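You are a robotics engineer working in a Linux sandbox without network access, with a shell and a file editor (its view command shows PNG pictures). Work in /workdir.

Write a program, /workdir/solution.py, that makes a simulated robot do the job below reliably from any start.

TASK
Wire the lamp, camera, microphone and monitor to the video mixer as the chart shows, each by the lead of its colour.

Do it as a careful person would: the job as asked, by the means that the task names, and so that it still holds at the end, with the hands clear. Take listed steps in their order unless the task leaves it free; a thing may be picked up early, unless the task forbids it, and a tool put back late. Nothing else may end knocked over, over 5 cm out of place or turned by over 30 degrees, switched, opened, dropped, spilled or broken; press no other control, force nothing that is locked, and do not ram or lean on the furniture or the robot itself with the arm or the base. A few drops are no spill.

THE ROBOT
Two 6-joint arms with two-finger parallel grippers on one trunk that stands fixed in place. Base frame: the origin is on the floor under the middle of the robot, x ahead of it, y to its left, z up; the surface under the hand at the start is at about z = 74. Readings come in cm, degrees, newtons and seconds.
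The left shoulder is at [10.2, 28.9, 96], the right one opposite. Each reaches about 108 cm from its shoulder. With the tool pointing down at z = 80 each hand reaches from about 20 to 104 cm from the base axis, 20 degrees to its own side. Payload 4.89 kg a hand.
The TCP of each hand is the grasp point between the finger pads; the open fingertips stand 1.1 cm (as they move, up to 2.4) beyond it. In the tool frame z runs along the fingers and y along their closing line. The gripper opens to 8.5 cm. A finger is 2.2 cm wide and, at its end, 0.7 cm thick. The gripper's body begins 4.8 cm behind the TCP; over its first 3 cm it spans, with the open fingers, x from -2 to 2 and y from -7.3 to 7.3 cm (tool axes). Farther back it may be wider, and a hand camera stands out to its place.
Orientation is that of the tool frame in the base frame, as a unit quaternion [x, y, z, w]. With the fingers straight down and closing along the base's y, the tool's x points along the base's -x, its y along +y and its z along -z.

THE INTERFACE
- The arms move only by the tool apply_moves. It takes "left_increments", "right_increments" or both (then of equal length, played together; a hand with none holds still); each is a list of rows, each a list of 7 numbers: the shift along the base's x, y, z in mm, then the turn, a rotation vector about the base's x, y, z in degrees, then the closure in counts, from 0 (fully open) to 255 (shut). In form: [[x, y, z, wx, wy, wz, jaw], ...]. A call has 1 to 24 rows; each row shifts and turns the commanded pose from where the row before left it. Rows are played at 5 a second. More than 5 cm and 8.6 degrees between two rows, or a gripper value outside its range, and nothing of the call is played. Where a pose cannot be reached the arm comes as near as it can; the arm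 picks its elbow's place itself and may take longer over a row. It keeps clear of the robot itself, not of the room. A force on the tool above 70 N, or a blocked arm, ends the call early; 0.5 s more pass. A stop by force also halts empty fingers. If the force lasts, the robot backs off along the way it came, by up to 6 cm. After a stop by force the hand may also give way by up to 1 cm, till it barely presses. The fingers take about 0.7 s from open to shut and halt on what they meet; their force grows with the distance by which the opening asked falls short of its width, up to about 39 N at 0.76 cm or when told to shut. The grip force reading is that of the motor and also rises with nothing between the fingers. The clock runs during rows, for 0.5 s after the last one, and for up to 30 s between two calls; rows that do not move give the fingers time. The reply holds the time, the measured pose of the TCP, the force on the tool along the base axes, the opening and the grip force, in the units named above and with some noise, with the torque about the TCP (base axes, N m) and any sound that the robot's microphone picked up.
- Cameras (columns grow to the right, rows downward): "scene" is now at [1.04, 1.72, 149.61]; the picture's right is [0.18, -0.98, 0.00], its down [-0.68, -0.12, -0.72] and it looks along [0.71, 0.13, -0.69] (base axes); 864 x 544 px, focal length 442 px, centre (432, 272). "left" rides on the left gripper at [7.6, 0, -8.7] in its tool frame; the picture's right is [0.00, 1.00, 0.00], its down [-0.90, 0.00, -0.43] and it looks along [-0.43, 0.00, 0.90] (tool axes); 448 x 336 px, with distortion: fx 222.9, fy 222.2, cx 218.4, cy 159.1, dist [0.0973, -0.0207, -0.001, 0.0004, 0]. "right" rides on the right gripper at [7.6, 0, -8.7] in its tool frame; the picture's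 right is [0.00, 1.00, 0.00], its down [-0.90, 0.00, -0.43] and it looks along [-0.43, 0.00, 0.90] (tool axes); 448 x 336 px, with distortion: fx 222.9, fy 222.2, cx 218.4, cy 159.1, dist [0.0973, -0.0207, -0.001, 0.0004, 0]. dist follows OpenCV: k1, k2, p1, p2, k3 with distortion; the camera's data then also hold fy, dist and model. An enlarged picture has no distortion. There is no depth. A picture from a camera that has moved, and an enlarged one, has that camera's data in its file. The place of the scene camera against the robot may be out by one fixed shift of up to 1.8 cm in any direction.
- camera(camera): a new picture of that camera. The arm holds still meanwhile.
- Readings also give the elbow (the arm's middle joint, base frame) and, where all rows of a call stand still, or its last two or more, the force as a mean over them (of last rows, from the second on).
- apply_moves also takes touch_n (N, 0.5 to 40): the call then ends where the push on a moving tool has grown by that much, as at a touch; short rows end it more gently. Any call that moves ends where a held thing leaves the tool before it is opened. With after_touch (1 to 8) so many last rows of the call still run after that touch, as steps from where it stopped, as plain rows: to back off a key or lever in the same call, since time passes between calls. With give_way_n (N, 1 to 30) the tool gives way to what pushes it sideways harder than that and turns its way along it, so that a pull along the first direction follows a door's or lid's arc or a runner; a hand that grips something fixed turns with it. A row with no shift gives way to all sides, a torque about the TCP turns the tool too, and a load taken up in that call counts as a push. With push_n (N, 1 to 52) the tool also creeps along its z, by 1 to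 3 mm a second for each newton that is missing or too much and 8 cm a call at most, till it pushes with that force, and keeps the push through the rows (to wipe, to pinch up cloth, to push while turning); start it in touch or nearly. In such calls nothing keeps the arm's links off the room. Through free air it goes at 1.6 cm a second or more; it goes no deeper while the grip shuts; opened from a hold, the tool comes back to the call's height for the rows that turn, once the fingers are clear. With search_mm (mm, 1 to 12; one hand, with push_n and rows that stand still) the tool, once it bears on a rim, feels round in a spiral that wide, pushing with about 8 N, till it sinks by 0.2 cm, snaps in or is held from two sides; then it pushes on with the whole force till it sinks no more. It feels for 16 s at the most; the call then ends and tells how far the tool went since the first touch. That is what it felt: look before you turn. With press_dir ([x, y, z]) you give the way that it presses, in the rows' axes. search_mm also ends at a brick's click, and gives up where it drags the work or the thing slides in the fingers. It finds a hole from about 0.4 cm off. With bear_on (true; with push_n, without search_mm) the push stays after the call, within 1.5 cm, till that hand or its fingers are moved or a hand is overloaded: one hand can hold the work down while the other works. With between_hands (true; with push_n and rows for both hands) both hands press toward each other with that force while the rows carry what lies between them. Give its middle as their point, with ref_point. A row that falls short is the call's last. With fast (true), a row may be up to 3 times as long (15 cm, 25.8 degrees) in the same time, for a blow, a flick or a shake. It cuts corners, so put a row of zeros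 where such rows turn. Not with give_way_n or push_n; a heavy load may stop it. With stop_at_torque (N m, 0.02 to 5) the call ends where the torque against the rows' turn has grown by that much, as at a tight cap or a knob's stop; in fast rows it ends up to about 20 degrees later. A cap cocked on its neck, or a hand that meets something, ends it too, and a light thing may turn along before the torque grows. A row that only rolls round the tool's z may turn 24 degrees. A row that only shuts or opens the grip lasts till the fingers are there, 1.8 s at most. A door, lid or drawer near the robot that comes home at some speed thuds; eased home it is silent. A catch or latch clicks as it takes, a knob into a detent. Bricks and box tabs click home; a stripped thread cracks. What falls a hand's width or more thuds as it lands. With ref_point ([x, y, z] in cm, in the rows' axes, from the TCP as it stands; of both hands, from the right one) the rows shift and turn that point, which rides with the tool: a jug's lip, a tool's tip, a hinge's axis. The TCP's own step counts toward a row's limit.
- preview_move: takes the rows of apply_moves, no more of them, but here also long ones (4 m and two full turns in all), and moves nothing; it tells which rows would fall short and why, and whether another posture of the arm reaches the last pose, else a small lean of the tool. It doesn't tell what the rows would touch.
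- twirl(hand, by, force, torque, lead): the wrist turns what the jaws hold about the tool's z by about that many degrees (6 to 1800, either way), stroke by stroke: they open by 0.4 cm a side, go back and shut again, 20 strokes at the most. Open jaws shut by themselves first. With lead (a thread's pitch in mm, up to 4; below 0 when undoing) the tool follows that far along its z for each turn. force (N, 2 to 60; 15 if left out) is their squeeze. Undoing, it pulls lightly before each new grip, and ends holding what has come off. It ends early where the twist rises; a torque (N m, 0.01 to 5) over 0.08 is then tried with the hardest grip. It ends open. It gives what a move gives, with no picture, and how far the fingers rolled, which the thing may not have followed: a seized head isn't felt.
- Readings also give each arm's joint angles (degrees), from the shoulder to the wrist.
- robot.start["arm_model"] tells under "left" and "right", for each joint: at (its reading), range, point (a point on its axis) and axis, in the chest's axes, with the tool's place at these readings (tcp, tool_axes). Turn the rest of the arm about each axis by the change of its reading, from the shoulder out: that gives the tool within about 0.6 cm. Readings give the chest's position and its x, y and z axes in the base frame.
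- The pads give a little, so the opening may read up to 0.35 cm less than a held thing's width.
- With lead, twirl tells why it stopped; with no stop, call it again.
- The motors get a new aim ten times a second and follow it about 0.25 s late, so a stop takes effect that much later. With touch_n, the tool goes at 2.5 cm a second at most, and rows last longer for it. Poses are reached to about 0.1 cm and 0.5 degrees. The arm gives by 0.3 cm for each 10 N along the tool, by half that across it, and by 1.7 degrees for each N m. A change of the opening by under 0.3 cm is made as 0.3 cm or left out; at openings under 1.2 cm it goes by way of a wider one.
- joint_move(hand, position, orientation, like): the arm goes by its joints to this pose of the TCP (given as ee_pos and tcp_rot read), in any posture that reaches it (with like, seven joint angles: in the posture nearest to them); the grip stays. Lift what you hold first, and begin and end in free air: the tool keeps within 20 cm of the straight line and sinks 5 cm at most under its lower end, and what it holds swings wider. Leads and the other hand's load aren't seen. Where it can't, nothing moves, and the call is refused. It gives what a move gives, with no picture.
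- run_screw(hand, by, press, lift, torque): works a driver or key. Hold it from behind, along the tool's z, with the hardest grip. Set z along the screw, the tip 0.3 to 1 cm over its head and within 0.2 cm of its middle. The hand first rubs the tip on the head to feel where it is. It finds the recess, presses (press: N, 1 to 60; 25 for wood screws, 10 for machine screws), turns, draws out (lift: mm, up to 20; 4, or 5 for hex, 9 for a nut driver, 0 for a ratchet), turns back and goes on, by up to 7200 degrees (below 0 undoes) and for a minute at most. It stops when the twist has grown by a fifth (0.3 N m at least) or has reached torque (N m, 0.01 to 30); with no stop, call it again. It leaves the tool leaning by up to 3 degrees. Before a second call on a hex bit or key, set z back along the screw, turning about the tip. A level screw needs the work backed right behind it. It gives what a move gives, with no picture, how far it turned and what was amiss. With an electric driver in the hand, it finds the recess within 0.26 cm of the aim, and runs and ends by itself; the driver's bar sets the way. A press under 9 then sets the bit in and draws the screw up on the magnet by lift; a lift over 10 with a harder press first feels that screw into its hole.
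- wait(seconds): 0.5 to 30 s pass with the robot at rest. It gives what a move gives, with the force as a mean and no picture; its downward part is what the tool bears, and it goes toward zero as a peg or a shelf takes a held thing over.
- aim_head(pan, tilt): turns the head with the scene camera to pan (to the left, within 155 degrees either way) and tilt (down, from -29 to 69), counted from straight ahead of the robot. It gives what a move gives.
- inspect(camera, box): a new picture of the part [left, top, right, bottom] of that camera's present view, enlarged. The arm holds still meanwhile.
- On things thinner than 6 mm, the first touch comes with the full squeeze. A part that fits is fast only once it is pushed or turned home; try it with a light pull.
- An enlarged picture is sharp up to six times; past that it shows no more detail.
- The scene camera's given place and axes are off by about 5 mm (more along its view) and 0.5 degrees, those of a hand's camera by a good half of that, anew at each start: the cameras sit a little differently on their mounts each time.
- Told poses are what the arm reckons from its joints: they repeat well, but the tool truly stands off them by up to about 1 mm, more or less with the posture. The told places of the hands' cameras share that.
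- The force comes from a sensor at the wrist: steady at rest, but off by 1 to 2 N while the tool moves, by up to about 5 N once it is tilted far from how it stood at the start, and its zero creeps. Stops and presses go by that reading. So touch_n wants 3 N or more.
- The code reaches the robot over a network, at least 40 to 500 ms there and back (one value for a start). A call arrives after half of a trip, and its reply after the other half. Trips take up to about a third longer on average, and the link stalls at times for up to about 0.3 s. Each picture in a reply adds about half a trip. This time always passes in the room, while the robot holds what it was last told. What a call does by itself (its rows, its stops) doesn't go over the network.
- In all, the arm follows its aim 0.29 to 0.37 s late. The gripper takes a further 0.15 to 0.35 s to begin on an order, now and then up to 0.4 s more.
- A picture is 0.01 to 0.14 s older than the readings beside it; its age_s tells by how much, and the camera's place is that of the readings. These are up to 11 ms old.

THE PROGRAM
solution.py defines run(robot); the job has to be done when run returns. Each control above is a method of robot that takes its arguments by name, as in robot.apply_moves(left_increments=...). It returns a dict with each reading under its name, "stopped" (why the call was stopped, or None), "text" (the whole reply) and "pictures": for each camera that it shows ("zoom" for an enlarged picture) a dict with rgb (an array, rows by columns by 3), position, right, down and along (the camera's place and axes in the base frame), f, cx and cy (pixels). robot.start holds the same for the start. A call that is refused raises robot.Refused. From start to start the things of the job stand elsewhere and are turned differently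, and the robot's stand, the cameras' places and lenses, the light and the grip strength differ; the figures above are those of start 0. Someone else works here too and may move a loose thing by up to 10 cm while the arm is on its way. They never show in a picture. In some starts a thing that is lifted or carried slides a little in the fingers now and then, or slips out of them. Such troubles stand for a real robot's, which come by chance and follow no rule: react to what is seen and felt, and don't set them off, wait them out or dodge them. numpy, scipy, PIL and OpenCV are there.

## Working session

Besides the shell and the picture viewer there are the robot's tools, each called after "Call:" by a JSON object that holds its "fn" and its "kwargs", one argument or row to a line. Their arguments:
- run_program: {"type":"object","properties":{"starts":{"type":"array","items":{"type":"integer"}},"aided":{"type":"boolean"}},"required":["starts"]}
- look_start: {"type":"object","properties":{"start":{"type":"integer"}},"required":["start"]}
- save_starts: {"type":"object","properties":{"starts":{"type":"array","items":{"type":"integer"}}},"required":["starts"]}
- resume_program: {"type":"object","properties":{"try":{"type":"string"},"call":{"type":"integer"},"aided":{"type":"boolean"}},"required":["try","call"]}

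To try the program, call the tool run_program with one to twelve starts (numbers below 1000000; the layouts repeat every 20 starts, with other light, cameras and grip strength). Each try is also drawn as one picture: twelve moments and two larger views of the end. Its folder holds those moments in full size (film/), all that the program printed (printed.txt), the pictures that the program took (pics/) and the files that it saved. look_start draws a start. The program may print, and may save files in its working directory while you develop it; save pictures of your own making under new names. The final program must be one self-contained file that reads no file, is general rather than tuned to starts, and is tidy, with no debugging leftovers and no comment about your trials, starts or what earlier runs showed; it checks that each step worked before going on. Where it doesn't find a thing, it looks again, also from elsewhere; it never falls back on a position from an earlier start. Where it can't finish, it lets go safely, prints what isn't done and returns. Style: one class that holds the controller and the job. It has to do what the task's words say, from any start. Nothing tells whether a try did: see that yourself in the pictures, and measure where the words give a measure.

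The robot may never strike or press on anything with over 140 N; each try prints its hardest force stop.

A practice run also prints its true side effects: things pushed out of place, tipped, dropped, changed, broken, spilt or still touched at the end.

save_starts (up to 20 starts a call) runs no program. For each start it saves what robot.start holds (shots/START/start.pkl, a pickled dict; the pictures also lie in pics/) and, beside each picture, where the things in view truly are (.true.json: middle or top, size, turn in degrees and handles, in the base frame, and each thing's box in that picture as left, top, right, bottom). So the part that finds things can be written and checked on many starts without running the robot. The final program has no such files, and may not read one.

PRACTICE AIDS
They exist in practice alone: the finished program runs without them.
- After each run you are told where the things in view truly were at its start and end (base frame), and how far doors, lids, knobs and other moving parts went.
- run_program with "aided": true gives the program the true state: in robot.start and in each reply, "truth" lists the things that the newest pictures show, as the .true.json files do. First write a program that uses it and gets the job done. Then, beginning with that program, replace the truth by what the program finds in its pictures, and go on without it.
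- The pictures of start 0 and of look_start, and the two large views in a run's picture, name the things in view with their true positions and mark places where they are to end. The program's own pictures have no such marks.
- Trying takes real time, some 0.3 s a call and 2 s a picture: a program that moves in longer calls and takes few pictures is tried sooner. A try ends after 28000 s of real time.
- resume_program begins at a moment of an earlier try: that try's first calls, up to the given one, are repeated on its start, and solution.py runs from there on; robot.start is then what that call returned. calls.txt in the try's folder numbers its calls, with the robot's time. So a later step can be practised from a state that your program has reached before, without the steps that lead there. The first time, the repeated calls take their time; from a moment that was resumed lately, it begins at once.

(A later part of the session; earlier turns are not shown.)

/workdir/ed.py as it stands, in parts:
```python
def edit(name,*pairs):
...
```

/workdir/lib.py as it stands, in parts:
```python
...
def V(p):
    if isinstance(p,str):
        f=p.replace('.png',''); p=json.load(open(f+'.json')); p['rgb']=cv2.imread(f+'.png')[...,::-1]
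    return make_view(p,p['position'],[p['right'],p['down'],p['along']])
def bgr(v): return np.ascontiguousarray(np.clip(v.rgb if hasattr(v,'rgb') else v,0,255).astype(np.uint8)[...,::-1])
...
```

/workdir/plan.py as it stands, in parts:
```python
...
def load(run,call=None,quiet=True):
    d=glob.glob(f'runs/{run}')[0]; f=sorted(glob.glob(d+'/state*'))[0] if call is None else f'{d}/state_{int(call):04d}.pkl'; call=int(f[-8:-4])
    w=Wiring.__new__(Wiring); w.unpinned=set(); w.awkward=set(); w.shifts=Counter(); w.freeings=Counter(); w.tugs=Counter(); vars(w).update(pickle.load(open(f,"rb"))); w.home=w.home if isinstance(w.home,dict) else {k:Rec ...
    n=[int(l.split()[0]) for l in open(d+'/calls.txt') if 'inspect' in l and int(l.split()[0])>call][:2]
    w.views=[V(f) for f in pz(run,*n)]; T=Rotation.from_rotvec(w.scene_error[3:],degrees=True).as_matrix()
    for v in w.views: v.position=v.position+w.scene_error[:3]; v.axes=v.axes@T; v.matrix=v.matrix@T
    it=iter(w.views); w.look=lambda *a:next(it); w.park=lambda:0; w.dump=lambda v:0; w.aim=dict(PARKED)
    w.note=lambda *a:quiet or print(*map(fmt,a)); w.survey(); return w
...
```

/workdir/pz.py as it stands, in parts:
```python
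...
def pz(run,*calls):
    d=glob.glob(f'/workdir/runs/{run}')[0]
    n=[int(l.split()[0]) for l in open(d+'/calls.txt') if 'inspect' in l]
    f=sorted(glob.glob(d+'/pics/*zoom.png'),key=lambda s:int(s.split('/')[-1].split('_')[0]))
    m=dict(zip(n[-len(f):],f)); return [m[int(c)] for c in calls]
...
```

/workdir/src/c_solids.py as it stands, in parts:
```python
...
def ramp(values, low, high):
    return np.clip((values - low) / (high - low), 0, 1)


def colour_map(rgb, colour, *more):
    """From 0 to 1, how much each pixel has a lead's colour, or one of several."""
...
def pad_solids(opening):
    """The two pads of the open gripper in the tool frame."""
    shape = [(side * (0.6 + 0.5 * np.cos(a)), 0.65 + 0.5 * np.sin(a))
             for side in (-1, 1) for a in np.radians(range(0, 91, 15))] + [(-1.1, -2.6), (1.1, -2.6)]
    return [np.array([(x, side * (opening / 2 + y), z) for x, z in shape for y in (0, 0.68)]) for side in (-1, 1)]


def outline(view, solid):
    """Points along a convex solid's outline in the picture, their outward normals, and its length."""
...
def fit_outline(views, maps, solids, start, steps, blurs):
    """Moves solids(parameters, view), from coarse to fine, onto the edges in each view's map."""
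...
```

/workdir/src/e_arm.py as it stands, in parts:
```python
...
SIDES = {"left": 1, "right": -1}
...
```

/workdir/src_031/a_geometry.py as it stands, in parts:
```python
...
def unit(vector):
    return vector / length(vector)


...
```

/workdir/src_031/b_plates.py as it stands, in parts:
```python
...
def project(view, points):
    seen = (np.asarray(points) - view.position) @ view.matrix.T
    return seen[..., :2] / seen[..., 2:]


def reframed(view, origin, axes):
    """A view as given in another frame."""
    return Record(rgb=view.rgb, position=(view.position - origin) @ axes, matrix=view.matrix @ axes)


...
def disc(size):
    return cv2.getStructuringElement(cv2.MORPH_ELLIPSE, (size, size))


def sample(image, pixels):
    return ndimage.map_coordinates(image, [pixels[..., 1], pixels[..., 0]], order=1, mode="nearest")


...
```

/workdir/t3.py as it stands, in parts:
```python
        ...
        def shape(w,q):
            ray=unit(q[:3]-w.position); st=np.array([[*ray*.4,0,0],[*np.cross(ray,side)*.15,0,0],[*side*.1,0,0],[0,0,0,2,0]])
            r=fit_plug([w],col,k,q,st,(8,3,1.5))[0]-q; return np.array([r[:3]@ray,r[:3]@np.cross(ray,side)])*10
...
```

```bash
cd /workdir && ls runs/039_start417 && ls runs/038_start417 | head -40 && cat pz.py mont.py sh.py plan.py cl.py
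```

```text
calls.txt
film
film.png
heads.jpg
moves.txt
pics
printed.txt
solution.py
calls.txt
film
film.png
log.txt
moves.txt
pics
printed.txt
solution.py
state_0030.pkl
state_0042.pkl
state_0061.pkl
state_0074.pkl
state_0104.pkl
state_0133.pkl
state_0152.pkl
state_0171.pkl
state_0191.pkl
state_0220.pkl
state_0250.pkl
state_0270.pkl
state_0301.pkl
state_0331.pkl
state_0340.pkl
state_0372.pkl
state_0392.pkl
state_0402.pkl
state_0421.pkl
state_0430.pkl
state_0449.pkl
state_0458.pkl
state_0478.pkl
state_0496.pkl
state_0516.pkl
state_0525.pkl
state_0534.pkl
state_0553.pkl
state_0562.pkl
sv_0032.jpg
sv_0045.jpg
sv_0064.jpg
"""pz.py run call... -> paths of the zoom pictures taken at these calls"""
import sys,glob
def pz(run,*calls):
    d=glob.glob(f'/workdir/runs/{run}')[0]
    n=[int(l.split()[0]) for l in open(d+'/calls.txt') if 'inspect' in l]
    f=sorted(glob.glob(d+'/pics/*zoom.png'),key=lambda s:int(s.split('/')[-1].split('_')[0]))
    m=dict(zip(n[-len(f):],f)); return [m[int(c)] for c in calls]
if __name__=='__main__': print(*pz(*sys.argv[1:]))
import sys,cv2,numpy as np,glob
def mont(files,out,cols=2,w=None,label=True):
    ims=[cv2.imread(f) if isinstance(f,str) else f for f in files]
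    if w is None: w=ims[0].shape[1]
    ims=[cv2.resize(i,(w,int(i.shape[0]*w/i.shape[1])),interpolation=cv2.INTER_AREA if w<i.shape[1] else cv2.INTER_CUBIC) for i in ims]
    h=max(i.shape[0] for i in ims)
    ims=[np.vstack([i,np.zeros((h-i.shape[0],w,3),np.uint8)]) for i in ims]
    if label:
        for i,f in zip(ims,files):
            if isinstance(f,str): cv2.putText(i,f.split('/')[-1][:-4],(3,14),0,0.45,(0,255,255),1)
    while len(ims)%cols: ims.append(ims[0]*0)
    cv2.imwrite(out,np.vstack([np.hstack(ims[r:r+cols]) for r in range(0,len(ims),cols)]))
if __name__=="__main__":
    mont(sys.argv[4:],sys.argv[1],int(sys.argv[2]),int(sys.argv[3]))
import sys,glob,re
d=glob.glob('runs/'+sys.argv[1])[0]; lo,hi=(list(map(int,sys.argv[2:4]))+[0,9999][len(sys.argv)-2:])[:2]; row=''
for l in open(d+'/log.txt'):
    w=l.split()
    if not lo<=int(w[0])<=hi: continue
    r=lambda s:re.sub(r'-?\d+\.\d+',lambda m:str(round(float(m[0]))),s)
    if w[2]=='STEP':
        A=[a.split() for a in re.findall(r'\[([^\]]*)\]',r(l))]; g=re.findall(r'<([^>]*)>',l); g=g[0].split() if g else 0
        print(row); row=f"{w[0]} {w[3]} {w[4][:3]} {w[5][0] if w[3]=='connect' else ''} "+' > '.join(f'{a[0]},{a[1]}@{a[3]}' for a in A)+(f' {g[0][0]}{g[1][0]} {g[2]} {g[3]} {g[4]}' if g else '')+' '
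    elif w[2]=='miss': row+='('+[x for x in w if ':' in x][-1].replace('0.','.')+')'
    elif w[2]=='snap': row+='+'
    elif w[2]=='TROUBLE': row+=' !'+' '.join(w[3:])[:60]
    elif w[2]=='SOUND': row+=' '+w[5]
print(row)
from lib import *
from pz import pz
import sys
exec(open('dev.py').read().split('class Dev')[0])
def load(run,call=None,quiet=True):
    d=glob.glob(f'runs/{run}')[0]; f=sorted(glob.glob(d+'/state*'))[0] if call is None else f'{d}/state_{int(call):04d}.pkl'; call=int(f[-8:-4])
    w=Wiring.__new__(Wiring); w.unpinned=set(); w.awkward=set(); w.shifts=Counter(); w.freeings=Counter(); w.tugs=Counter(); vars(w).update(pickle.load(open(f,"rb"))); w.home=w.home if isinstance(w.home,dict) else {k:Record(gap=0,presses=9) for k in w.home}; w.things={t.word:t for t in (CHART,MIXER,*DEVICES)}
    n=[int(l.split()[0]) for l in open(d+'/calls.txt') if 'inspect' in l and int(l.split()[0])>call][:2]
    w.views=[V(f) for f in pz(run,*n)]; T=Rotation.from_rotvec(w.scene_error[3:],degrees=True).as_matrix()
    for v in w.views: v.position=v.position+w.scene_error[:3]; v.axes=v.axes@T; v.matrix=v.matrix@T
    it=iter(w.views); w.look=lambda *a:next(it); w.park=lambda:0; w.dump=lambda v:0; w.aim=dict(PARKED)
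    w.note=lambda *a:quiet or print(*map(fmt,a)); w.survey(); return w
if __name__=='__main__':
    for a in sys.argv[1:]:
        w=load(*a.split(':')); t=time.time(); s=w.next_step()
        print(a,round(time.time()-t,1),s and s.func.__name__,s and fmt(s.args),[(k[:3],np.round(l.uncovered).tolist(),[int(w.crowded(k,p)) for p in l.plugs]) for k,l in w.leads.items() if 0],[(k[:3],l.pinned_by) for k,l in w.leads.items() if l.pinned_by])
from lib import *
import zlib,sys,re
exec(open('dev.py').read().split('class Dev')[0])
def cload(f):
    D=pickle.loads(zlib.decompress(open(f,'rb').read())); w=Wiring.__new__(Wiring); vars(w).update(D)
    w.things={t.word:t for t in (CHART,MIXER,*DEVICES)}; w.room=np.float32(D['room'])/8; w.note=lambda *a:0
    w.leads={k:Record(map=np.float32(l['map'])/255,plugs=l['plugs'],pinned_by=l['pinned_by']) for k,l in D['leads'].items()}
    w.cameras={'scene':Record(position=D['eye'])}; w.aim=dict(PARKED); w.opening=dict.fromkeys(SIDES,8.5); w.held=dict.fromkeys(SIDES)
    w.awkward=set(); w.setbacks,w.shifts,w.tugs,w.freeings=Counter(),Counter(),Counter(),Counter(); w.dice=np.random.default_rng(0)
    for l in w.leads.values():
        l.others=np.max([o.map for o in w.leads.values() if o is not l],axis=0); l.clear=cv2.distanceTransform(np.uint8(l.others<.4),cv2.DIST_L2,5)*w.GRID_CELL
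        pass
    for k,l in w.leads.items(): l.ends=list(w.loose_ends(k))
    w.name=f.split('start')[1][:-2]
    return w
COL=dict(red=(60,60,230),blue=(240,130,40),yellow=(40,200,220),green=(60,180,60))
def canvas(w):
    im=np.full(w.room.shape+(3,),60,np.float32); im[w.room>0]=110
    for k,l in w.leads.items(): im+=(np.array(COL[w.colours[k]],np.float32)-im)*l.map[...,None]
    return im.astype(np.uint8)
def line(w,im,c,col,t=1): cv2.polylines(im,[np.int32(w.cells(c)*16)],False,col,t,cv2.LINE_AA,4)
def crop(w,im,txt=''):
    c,r=w.cells(w.poses['MIXER']).astype(int); im=im[max(0,r-20):r+230,c-360:c+330].copy(); cv2.putText(im,w.name+' '+txt,(5,240),0,.7,(255,255,255),1); return im
def sheet(ims,cols,f='my/a.png',scale=1):
    ims=ims+[0*ims[0]]*(-len(ims)%cols); im=np.vstack([np.hstack(ims[i:i+cols]) for i in range(0,len(ims),cols)])
    cv2.imwrite(f,cv2.resize(im,None,fx=scale,fy=scale,interpolation=cv2.INTER_AREA))
```

View /workdir/runs/039_start417/heads.jpg

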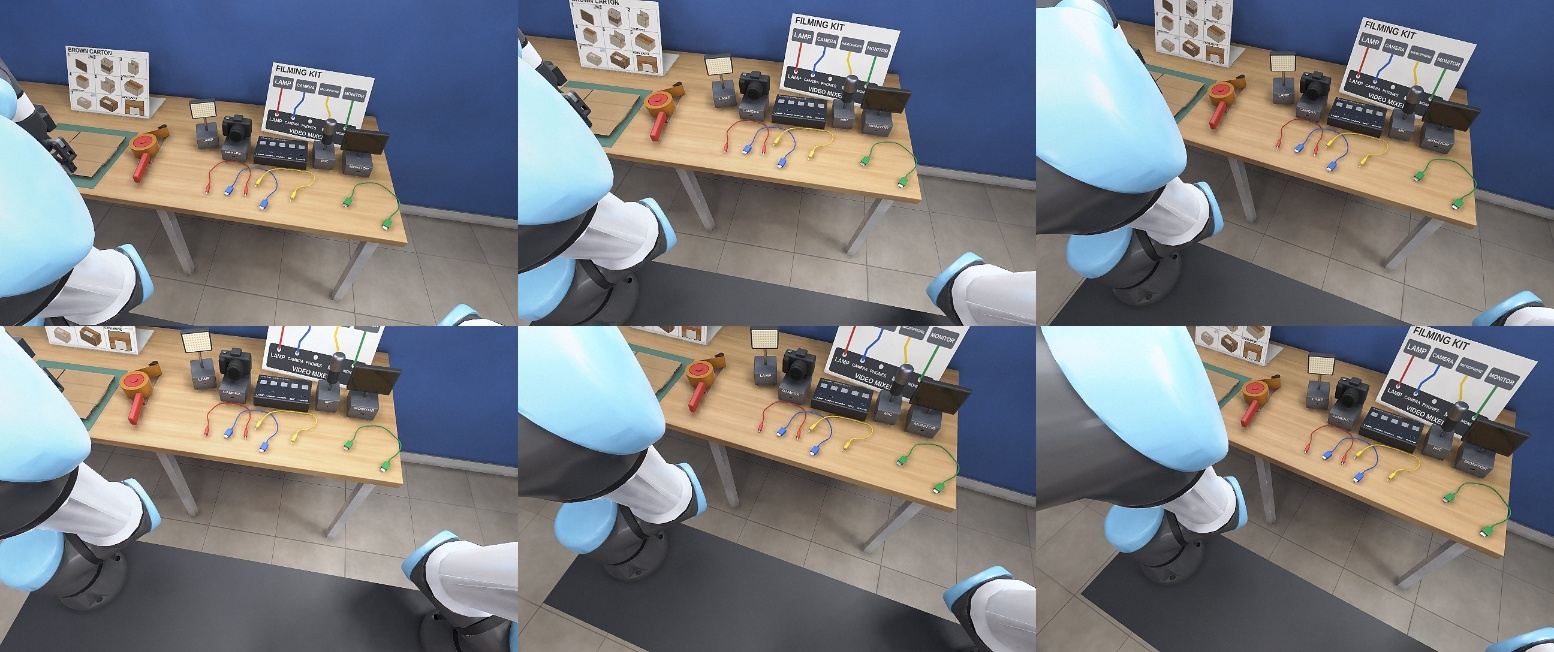

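```bash
cd /workdir && cat lib.py; python - <<'E'
import pickle,glob
for r in ('417','404','414','406','387'):
    f=sorted(glob.glob(f'runs/038_start{r}/state*'))[0]
    import types
    from lib import *
    d=pickle.load(open(f,'rb')); print(r,{k:v for k,v in d['reading'].items() if 'head' in k})
for f in sorted(glob.glob('shots/*/start.pkl'))[:60]:
    d=pickle.load(open(f,'rb')); print(f.split('/')[1],[v for k,v in d.items() if 'head' in k],end='; ')
E
ls runs/038_start417/pics | head; python mont.py my/a.png 2 700 runs/038_start417/pics/000_scene.png $(python pz.py 038_start417 31 32) runs/038_start417/sv_0032.jpg
```

```text
import glob,json,pickle,time
exec(compile('\n'.join(open(_f).read() for _f in sorted(glob.glob('/workdir/src/*.py'))),'src','exec'))
from mont import mont
def V(p):
    if isinstance(p,str):
        f=p.replace('.png',''); p=json.load(open(f+'.json')); p['rgb']=cv2.imread(f+'.png')[...,::-1]
    return make_view(p,p['position'],[p['right'],p['down'],p['along']])
def bgr(v): return np.ascontiguousarray(np.clip(v.rgb if hasattr(v,'rgb') else v,0,255).astype(np.uint8)[...,::-1])
np.set_printoptions(precision=2,suppress=True,linewidth=200)
def datas():
    for f in sorted(glob.glob('runs/01[34]_*/data.pkl')): yield f.split('start')[1][:3],pickle.load(open(f,'rb'))
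def toolview(e):
    p=e['pic']; R=Rotation.from_quat(e['rot']).as_matrix()
    return make_view(p,R.T@(np.array(p['position'])-e['pos']),np.array([p['right'],p['down'],p['along']])@R)
def calib(d):
    return {e['hand']:fit_mount(toolview(e),e['width']) for e in d['D'] if e['tag']=='finger'}
def CV(e,C,extra=(0,0,0)):
    p=e['pic']; R=Rotation.from_quat(e['rot']).as_matrix(); T,s,_=C[e['hand']]
    q=T.T@(R.T@(np.array(p['position'])-e['pos'])-s)+extra
    return make_view(p,e['pos']+R@q,np.array([p['right'],p['down'],p['along']])@R@T@R.T)
W=('LAMP','CAMERA','PHONES','MIC','MONITOR'); K=(BARREL,FLAT,JACK,JACK,FLAT)
def mixmarks(up=-2.32,size=1.1,widest=3.52): return tuple(label(w,r,up,size,widest) for w,r in zip(W,PORT_PLACES))+tuple(socket_mark(k,r) for k,r in zip(K,PORT_PLACES))
417 {'head pan, tilt': [0.4, 46.9]}
404 {'head pan, tilt': [9.7, 44.4]}
414 {'head pan, tilt': [9.1, 36.6]}
406 {'head pan, tilt': [-0.6, 46.0]}
000_left.json
000_left.png
000_right.json
000_right.png
000_scene.json
000_scene.png
004_zoom.json
004_zoom.png
005_zoom.json
005_zoom.pngTraceback (most recent call last):
  File "<stdin>", line 3, in <module>
IndexError: list index out of range
```

View /workdir/my/a.png

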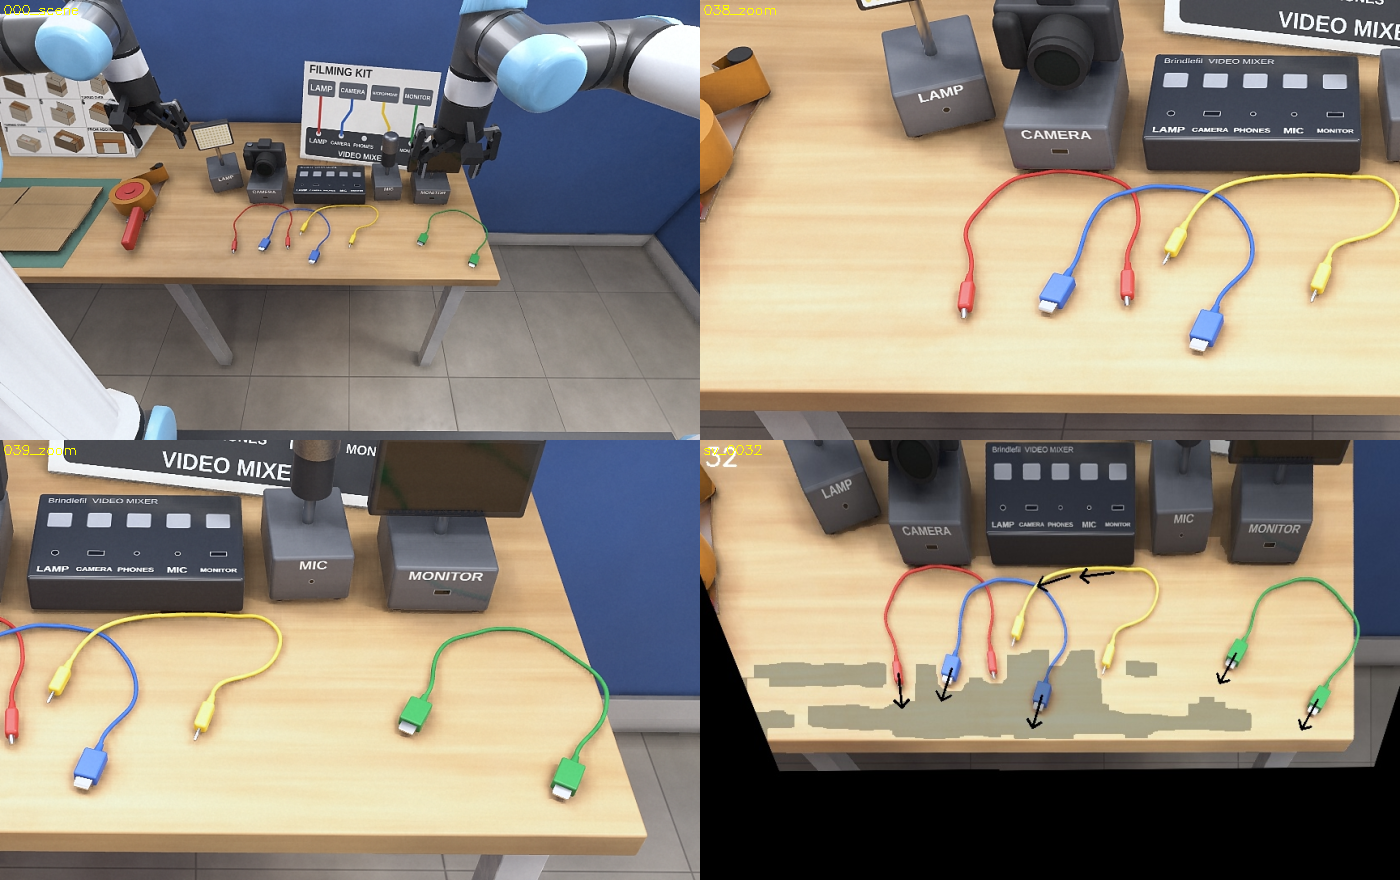

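```bash
cd /workdir && cat > t42.py <<'E'
from lib import *
from pz import pz
seen={}
for d in sorted(glob.glob('runs/0[23]*_start*')):
    fs=sorted(glob.glob(d+'/state*'))
    if not fs: continue
    try:
        s=pickle.load(open(fs[0],'rb')); call=int(fs[0][-8:-4])
        n=[int(l.split()[0]) for l in open(d+'/calls.txt') if 'inspect' in l and int(l.split()[0])>call][:1]
        v=V(pz(d.split('/')[1],*n)[0])
    except Exception as e: continue
    px=project(v,np.array([(x,y,74) for x in np.arange(53,57,.5) for y in np.arange(0,20,1)]))
    seen[d.split('start')[1]]=(s['reading']['head pan, tilt'],np.median([sample(v.rgb[...,k],px) for k in range(3)],axis=1).astype(int))
print(*[f"{k}:{v[0]}{v[1]}" for k,v in sorted(seen.items(),key=lambda kv:kv[1][0][0])],sep='  ')
E
python t42.py
```

```text
357:[-4.6, 46.8][206 196 159]  389:[-3.0, 46.4][254 234 185]  327:[-2.7, 46.0][254 209 157]  309:[-2.1, 46.4][200 171 131]  346:[-1.4, 46.5][228 188 141]  329:[-0.8, 46.3][244 214 167]  406:[-0.6, 46.0][173 146 109]  417:[0.4, 46.9][240 234 197]  386:[0.6, 45.5][188 157 122]  384:[1.4, 46.8][251 225 181]  362:[1.6, 44.8][102  76  52]  373:[2.0, 46.4][168 136  99]  366:[2.6, 45.9][212 175 133]  381:[3.4, 46.0][200 159 118]  411:[3.8, 45.8][243 203 158]  331:[3.9, 45.4][254 232 184]  390:[4.3, 46.4][195 162 123]  412:[4.4, 46.3][207 177 138]  408:[4.9, 46.0][237 202 156]  394:[5.0, 44.8][208 165 122]  324:[5.3, 44.2][226 180 131]  340:[5.4, 42.3][78 66 61]  320:[5.7, 41.3][61 52 50]  321:[6.2, 46.9][221 182 136]  323:[6.5, 45.8][222 185 143]  396:[6.6, 44.2][154 126  90]  334:[7.1, 46.0][242 204 158]  352:[7.3, 47.3][229 193 146]  365:[7.6, 46.0][250 215 170]  348:[7.8, 46.0][249 204 153]  372:[7.8, 47.0][233 193 149]  392:[7.8, 46.7][219 182 137]  345:[8.0, 46.5][198 162 122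]  371:[8.6, 47.2][248 218 169]  414:[9.1, 36.6][230 191 146]  378:[9.6, 48.0][235 216 172]  404:[9.7, 44.4][254 233 183]  376:[10.2, 45.3][126  96  67]  383:[11.2, 48.6][254 238 181]  379:[12.3, 39.4][180 148 108]  388:[12.5, 47.5][254 216 167]  418:[12.5, 48.9][202 164 124]  415:[16.8, 43.0][219 189 147]  375:[17.0, 47.8][247 202 150]
```

```bash
cd /workdir && grep -c . runs/038_start387/log.txt; grep mount runs/038_start387/log.txt; ls runs/038_start387/pics/*zoom.png | tail -9 > /tmp/l; python mont.py my/a.png 4 380 runs/038_start387/pics/000_right.png runs/038_start387/pics/000_left.png runs/038_start387/pics/000_scene.png $(cat /tmp/l); grep -h mount runs/03*/log.txt | awk '{print $(NF-1)}' | sort -n | head -12 | tr '\n' ' '
```

```text
15
12 t35 mount left [0.23 0.02 -0.56] 0.40 0.24
25 t56 mount right [-0.42 -0.06 0.34] 0.20 0.10
27 t59 mount right [-0.42 -0.06 0.34] 0.20 0.10
29 t61 mount right [-0.42 -0.06 0.34] 0.20 0.09
0.19 0.19 0.19 0.20 0.20 0.20 0.32 0.37 0.38 0.38 0.38 0.38 
```

View /workdir/my/a.png

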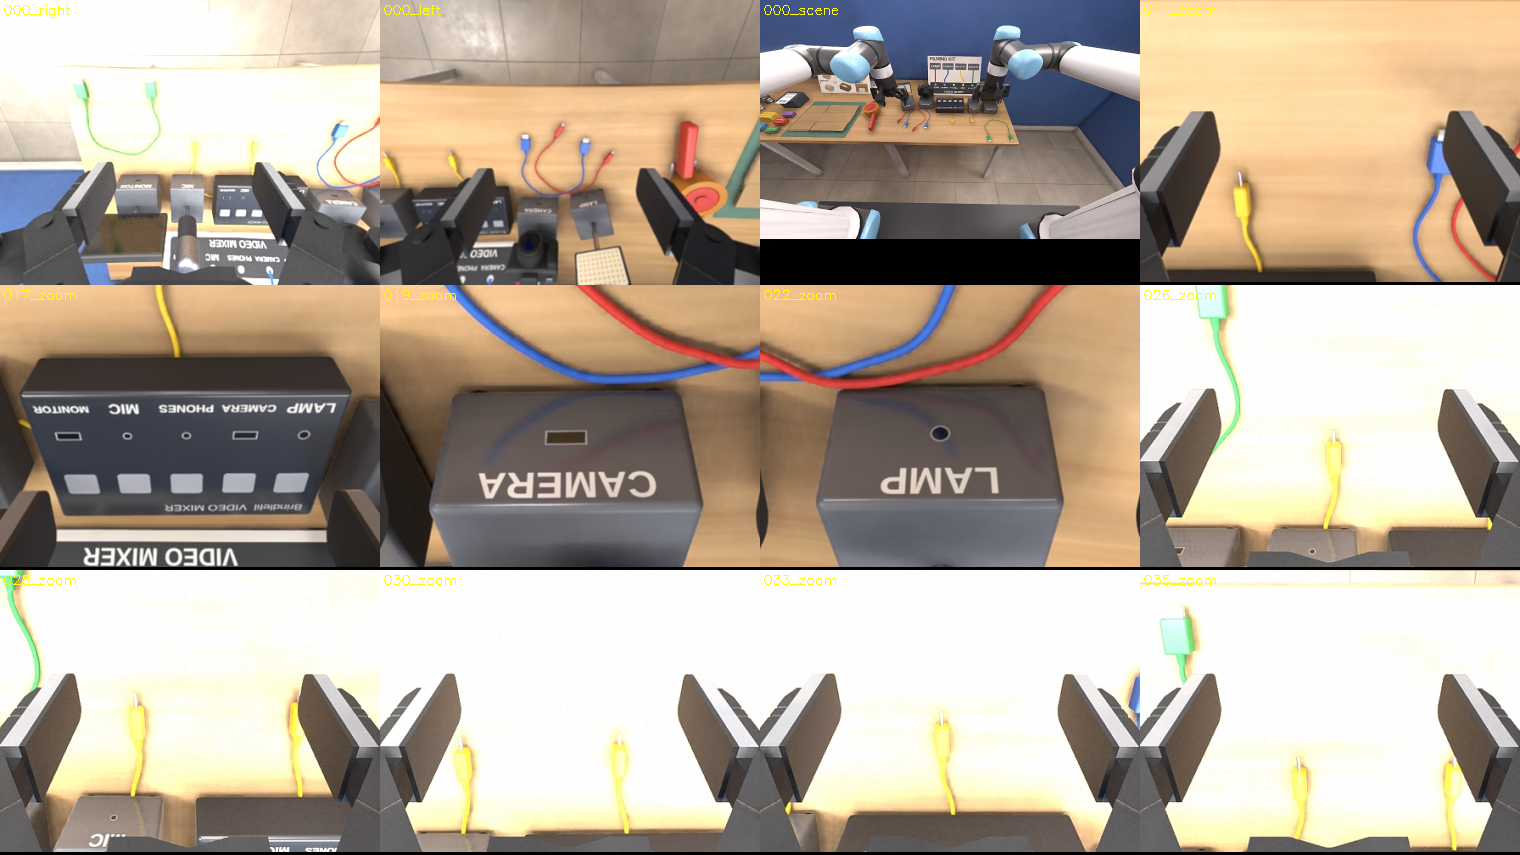

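```bash
cd /workdir && grep -l fit_mount t*.py; cat t30.py; cat t31.py | head -30
```

```text
t7.py
from lib import *
import os
D={}
for d in glob.glob('shots/*')+glob.glob('runs/*_start*'):
    n=d.split('start')[-1].split('/')[-1]
    if n in D or not os.path.exists(d+'/pics/000_scene.png'): continue
    try:
        r=[]
        for c in ('scene','left','right'):
            v=V(d+f'/pics/000_{c}.png'); y0={'scene':5,'left':35,'right':-15}[c]
            P=np.array([(x,y,74) for x in np.arange(56,66,1) for y in y0+np.arange(-12,12,1)])
            px=project(v,P); r.append(np.median([sample(v.rgb[...,k],px) for k in range(3)],axis=1))
        D[n]=(d,np.array(r))
    except Exception as e: pass
print(len(D))
for i,c in enumerate(('scene','left','right')):
    s=sorted(D,key=lambda n:D[n][1][i][1]+D[n][1][i][2])
    print(c,' '.join(f"{n}:{D[n][1][i].astype(int).tolist()}" for n in s[:3]+s[len(s)//2:len(s)//2+1]+s[-9:]))
pickle.dump(D,open('my/expo.pkl','wb'))
from plan import *
w=load('031_start394'); v=w.views[1]
r,g,b=np.moveaxis(v.rgb,-1,0); main=np.minimum(r,g)
t1=ramp((main - b - np.abs(r - g)) / (main + 30), 0.15, 0.34); t2=ramp((main - b - np.maximum(g - r, 0)) / (main + 15), 0.44, 0.6)
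gr=colour_map(v.rgb,'green')
s=np.s_[230:480,100:700]
out=[bgr(v)[s]]+[bgr(np.dstack([t1,t2,gr])*255)[s]]
w=load('*_start307'); v=w.views[1]
r,g,b=np.moveaxis(v.rgb,-1,0); main=np.minimum(r,g)
t1=ramp((main - b - np.abs(r - g)) / (main + 30), 0.15, 0.34); t2=ramp((main - b - np.maximum(g - r, 0)) / (main + 15), 0.44, 0.6)
gr=colour_map(v.rgb,'green')
out2=[bgr(v)[s]]+[bgr(np.dstack([t1,t2,gr])*255)[s]]
cv2.imwrite('my/a.png',np.vstack([np.hstack(out),np.hstack(out2)]))
```

```bash
cd /workdir && python t30.py; cat > t43.py <<'E'
from lib import *
from pz import pz
import re,sys
from multiprocessing import Pool
def mviews(run,hand):
    d='runs/'+run
    call=[int(l.split()[0]) for l in open(d+'/log.txt') if f'mount {hand}' in l][0]
    n=[int(l.split()[0]) for l in open(d+'/calls.txt') if 'inspect' in l and int(l.split()[0])<=call][-3:]
    p=V(d+f'/pics/000_{hand}.png'); R=np.diag([-1.,1,-1]); la=Rotation.from_matrix(p.axes).as_matrix()@R
    out=[]
    for f in pz(run,*n):
        v=V(f); ax=Rotation.from_matrix(v.axes).as_matrix().T@la
        out.append(reframed(v,v.position-ax@np.array([7.6,0,-8.7]),ax))
    return out
def fm(views,opening,close):
    signs = [np.dstack([view.rgb[..., 0] - 0.7 * view.rgb[..., 2], view.rgb[..., 0]]) for view in views]
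    wood = [np.min(sign / np.percentile(sign, 70, axis=(0, 1)), axis=2) for sign in signs]
    finger = 1 - ramp(np.max(wood, axis=0), 0.31, 0.93)
    if close: finger=cv2.morphologyEx(finger,cv2.MORPH_CLOSE,disc(close))
    view = views[0]; pads = pad_solids(opening)
    def turn(p): return Rotation.from_rotvec(unit(view.position) * p[3], degrees=True).as_matrix()
    best, score = fit_outline([view], [finger], lambda p, _: ([pad @ turn(p).T + p[:3] for pad in pads],), np.zeros(4), (0.25, 0.25, 0.25, 1.0), (10, 4, 1.5))
    return best,score,finger,[outline(view,pad @ turn(best).T + best[:3])[0] for pad in pads]
def one(a):
    try: v=mviews(*a)
    except Exception as e: return None
    r=[fm(v,8.52,c) for c in (0,25)]
    if '387' in a[0] and a[1]=='right':
        ims=[]
        for b,s,f,o in r:
            for im in (bgr(v[0]),np.uint8(np.dstack([f]*3)*255).copy()):
                for q in o: cv2.polylines(im,[np.int32(q*16)],True,(0,0,255),1,cv2.LINE_AA,4)
                ims.append(im[130:400])
        cv2.imwrite('my/a.png',np.vstack([np.hstack(ims[:2]),np.hstack(ims[2:])]))
    return a,r[0][0],r[0][1],r[1][0]-r[0][0],r[1][1]
if __name__=='__main__':
    for r in Pool(4).map(one,[(d.split('/')[1],h) for d in sorted(glob.glob('runs/038_*')) for h in SIDES]):
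        if r: print(*r[0],r[1],round(r[2],2),r[3],round(r[4],2))
E
python t43.py
```

```text
128
scene 200:[131, 96, 68] 320:[131, 103, 81] 406:[145, 120, 91] 412:[190, 161, 123] 90:[238, 188, 140] 1019:[233, 187, 141] 375:[232, 189, 140] 18:[220, 187, 149] 201:[236, 193, 147] 7:[226, 193, 153] 307:[250, 201, 149] 70:[246, 201, 151] 1011:[239, 203, 159]
left 1033:[134, 109, 81] 110:[147, 116, 85] 1021:[148, 118, 84] 4:[208, 168, 124] 12:[245, 203, 157] 1030:[241, 208, 158] 329:[252, 212, 165] 1009:[233, 208, 169] 204:[254, 223, 176] 18:[254, 237, 186] 206:[254, 241, 187] 357:[255, 245, 186] 1024:[254, 251, 203]
right 1033:[123, 98, 72] 406:[140, 113, 84] 373:[160, 129, 95] 1031:[226, 181, 133] 6:[254, 228, 173] 0:[249, 220, 181] 1003:[254, 228, 176] 10:[254, 232, 177] 206:[254, 235, 183] 417:[254, 249, 190] 1030:[254, 254, 200] 1024:[254, 254, 228] 387:[254, 254, 253]
038_start387 left [ 0.23  0.02 -0.61  0.26] 0.4 [-0.    0.   -0.02 -0.03] 0.39
038_start387 right [-0.36 -0.11  0.33  0.09] 0.2 [ 0.75  0.   -0.56 -0.03] 0.32
038_start404 left [-0.58 -0.24  0.18 -0.22] 0.42 [-0.    0.   -0.01 -0.01] 0.39
038_start404 right [ 0.    0.02 -0.26  0.25] 0.41 [ 0.    0.   -0.   -0.01] 0.38
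038_start406 left [-0.18 -0.19  0.09 -0.21] 0.38 [ 0.   -0.   -0.01  0.04] 0.34
038_start406 right [-0.02 -0.07  0.28 -0.15] 0.42 [ 0.    0.   -0.01 -0.02] 0.38
038_start408 left [0.03 0.06 0.02 0.35] 0.41 [ 0.    0.   -0.01  0.02] 0.37
038_start408 right [-0.13 -0.02 -0.34  0.  ] 0.41 [ 0. -0. -0.  0.] 0.37
038_start411 left [-0.16 -0.15 -0.06 -0.05] 0.38 [ 0.    0.   -0.01  0.02] 0.35
038_start411 right [ 0.15 -0.24 -0.39  0.01] 0.43 [ 0.   -0.   -0.    0.01] 0.39
038_start412 left [-0.11  0.14  0.28 -0.08] 0.41 [ 0.01  0.   -0.01  0.  ] 0.35
038_start412 right [ 0.3  -0.13 -0.55  0.18] 0.44 [ 0. -0. -0.  0.] 0.42
038_start414 left [-0.13 -0.01  0.24  0.11] 0.44 [ 0.   -0.   -0.01  0.05] 0.39
038_start414 right [-0.42 -0.24  0.26  0.14] 0.39 [ 0.    0.   -0.03 -0.01] 0.36
038_start415 left [-0.19 -0.57  0.16 -0.21] 0.41 [ 0.    0.   -0.02 -0.01] 0.39
038_start415 right [-0.06 -0.3  -0.12 -0.04] 0.42 [ 0.    0.   -0.01 -0.  ] 0.39
038_start417 left [ 0.54 -0.3  -0.41 -0.12] 0.41 [-0.01 -0.   -0.01  0.03] 0.4
038_start417 right [ 0.02  0.03  0.06 -0.3 ] 0.32 [-0.02  0.   -0.03 -0.  ] 0.33
038_start418 left [ 0.08 -0.1   0.18 -0.1 ] 0.42 [-0.    0.   -0.01  0.04] 0.39
038_start418 right [ 0.25  0.1  -0.16 -0.14] 0.39 [-0.    0.   -0.01 -0.02] 0.37
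```

View /workdir/my/a.png

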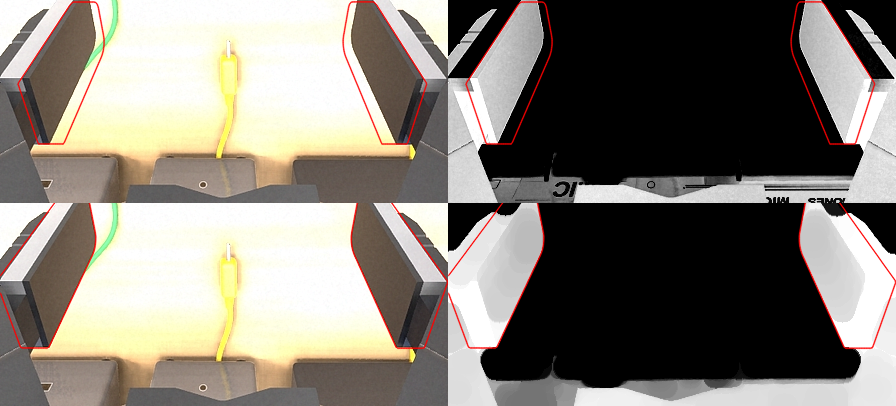

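```bash
cd /workdir && cat ed.py && python - <<'E'
from ed import edit
edit('c_solids',("    finger = 1 - ramp(np.max(wood, axis=0), 0.31, 0.93)\n","    finger = cv2.morphologyEx(1 - ramp(np.max(wood, axis=0), 0.31, 0.93), cv2.MORPH_CLOSE, disc(25))\n"))
E
grep -E "pick MIC" runs/038_start417/log.txt | cut -c1-150 | head -5
cat > t44.py <<'E'
from lib import *
from pz import pz
def new(rgb,colour):
    r,g,b=np.moveaxis(rgb,-1,0)
    glare=ramp(np.maximum(r,g),228,250)
    if colour=='yellow':
        main=np.minimum(r,g)
        return np.maximum(ramp((main-b-np.abs(r-g)*(1-glare))/(main+30)-0.14*glare,0.15,0.34-0.07*glare),ramp((main-b-np.maximum(g-r,0))/(main+15),0.44,0.6))
    if colour=='red':
        return ramp((r-np.maximum(g,b))/(r+30)+ramp(r,205,235)*np.clip(0.2-1.5*(g-b)/(r+30),0,1),0.28,0.52)
    return colour_map(rgb,colour)
rows=[]
for f,s in ((pz('038_start417',31)[0],np.s_[200:440,300:800]),('runs/038_start387/pics/035_zoom.png',np.s_[30:330,0:448]),('runs/038_start387/pics/000_right.png',np.s_[70:250,70:448]),('shots/1024/pics/000_right.png',np.s_[70:250,70:448])):
    v=V(f); rgb=v.rgb[s]
    ims=[bgr(rgb)]+[bgr(np.dstack([m(rgb,c) for c in ('red','yellow','green')])*255) for m in (colour_map,new)]
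    im=np.hstack(ims); rows.append(cv2.resize(im,(1500,im.shape[0]*1500//im.shape[1])))
cv2.imwrite('my/a.png',np.vstack(rows))
E
python t44.py
```

```text
def edit(name,*pairs):
    p='/workdir/src/'+name+'.py'; s=open(p).read()
    for pr in pairs:
        if len(pr)==2:
            assert s.count(pr[0])>=1,(name,pr[0]); s=s.replace(*pr)
        else:
            i=s.index(pr[0]); j=s.index(pr[1],i) if pr[1] else len(s); s=s[:i]+pr[2]+s[j:]
    open(p,'w').write(s)
49 t110 pick MIC <left True 0 0.20 0 0> [0.07 0.07 0 0.01 0] propped [-0.01 0.01 0.02 0.03 0.03] 0.00 0.54
113 t244 pick MIC <right False 20 0.15 0 0> [0.14 0.21 0 -0.23 0] propped [-0.03 -0.05 -0.04 -0.09 0.14] 0.00 0.47
258 t544 pick MIC <right True 0 0.20 0 0> [0.03 0.09 0 -0.58 0] propped [0.01 0.01 -0.06 0.02 0.06] 0.00 0.53
349 t726 pick MIC <right True 34 0.15 0 0> [0.12 -0.04 0 -0.55 0] propped [-0 -0.02 -0.03 -0.16 -0.3] 0.00 0.42
```

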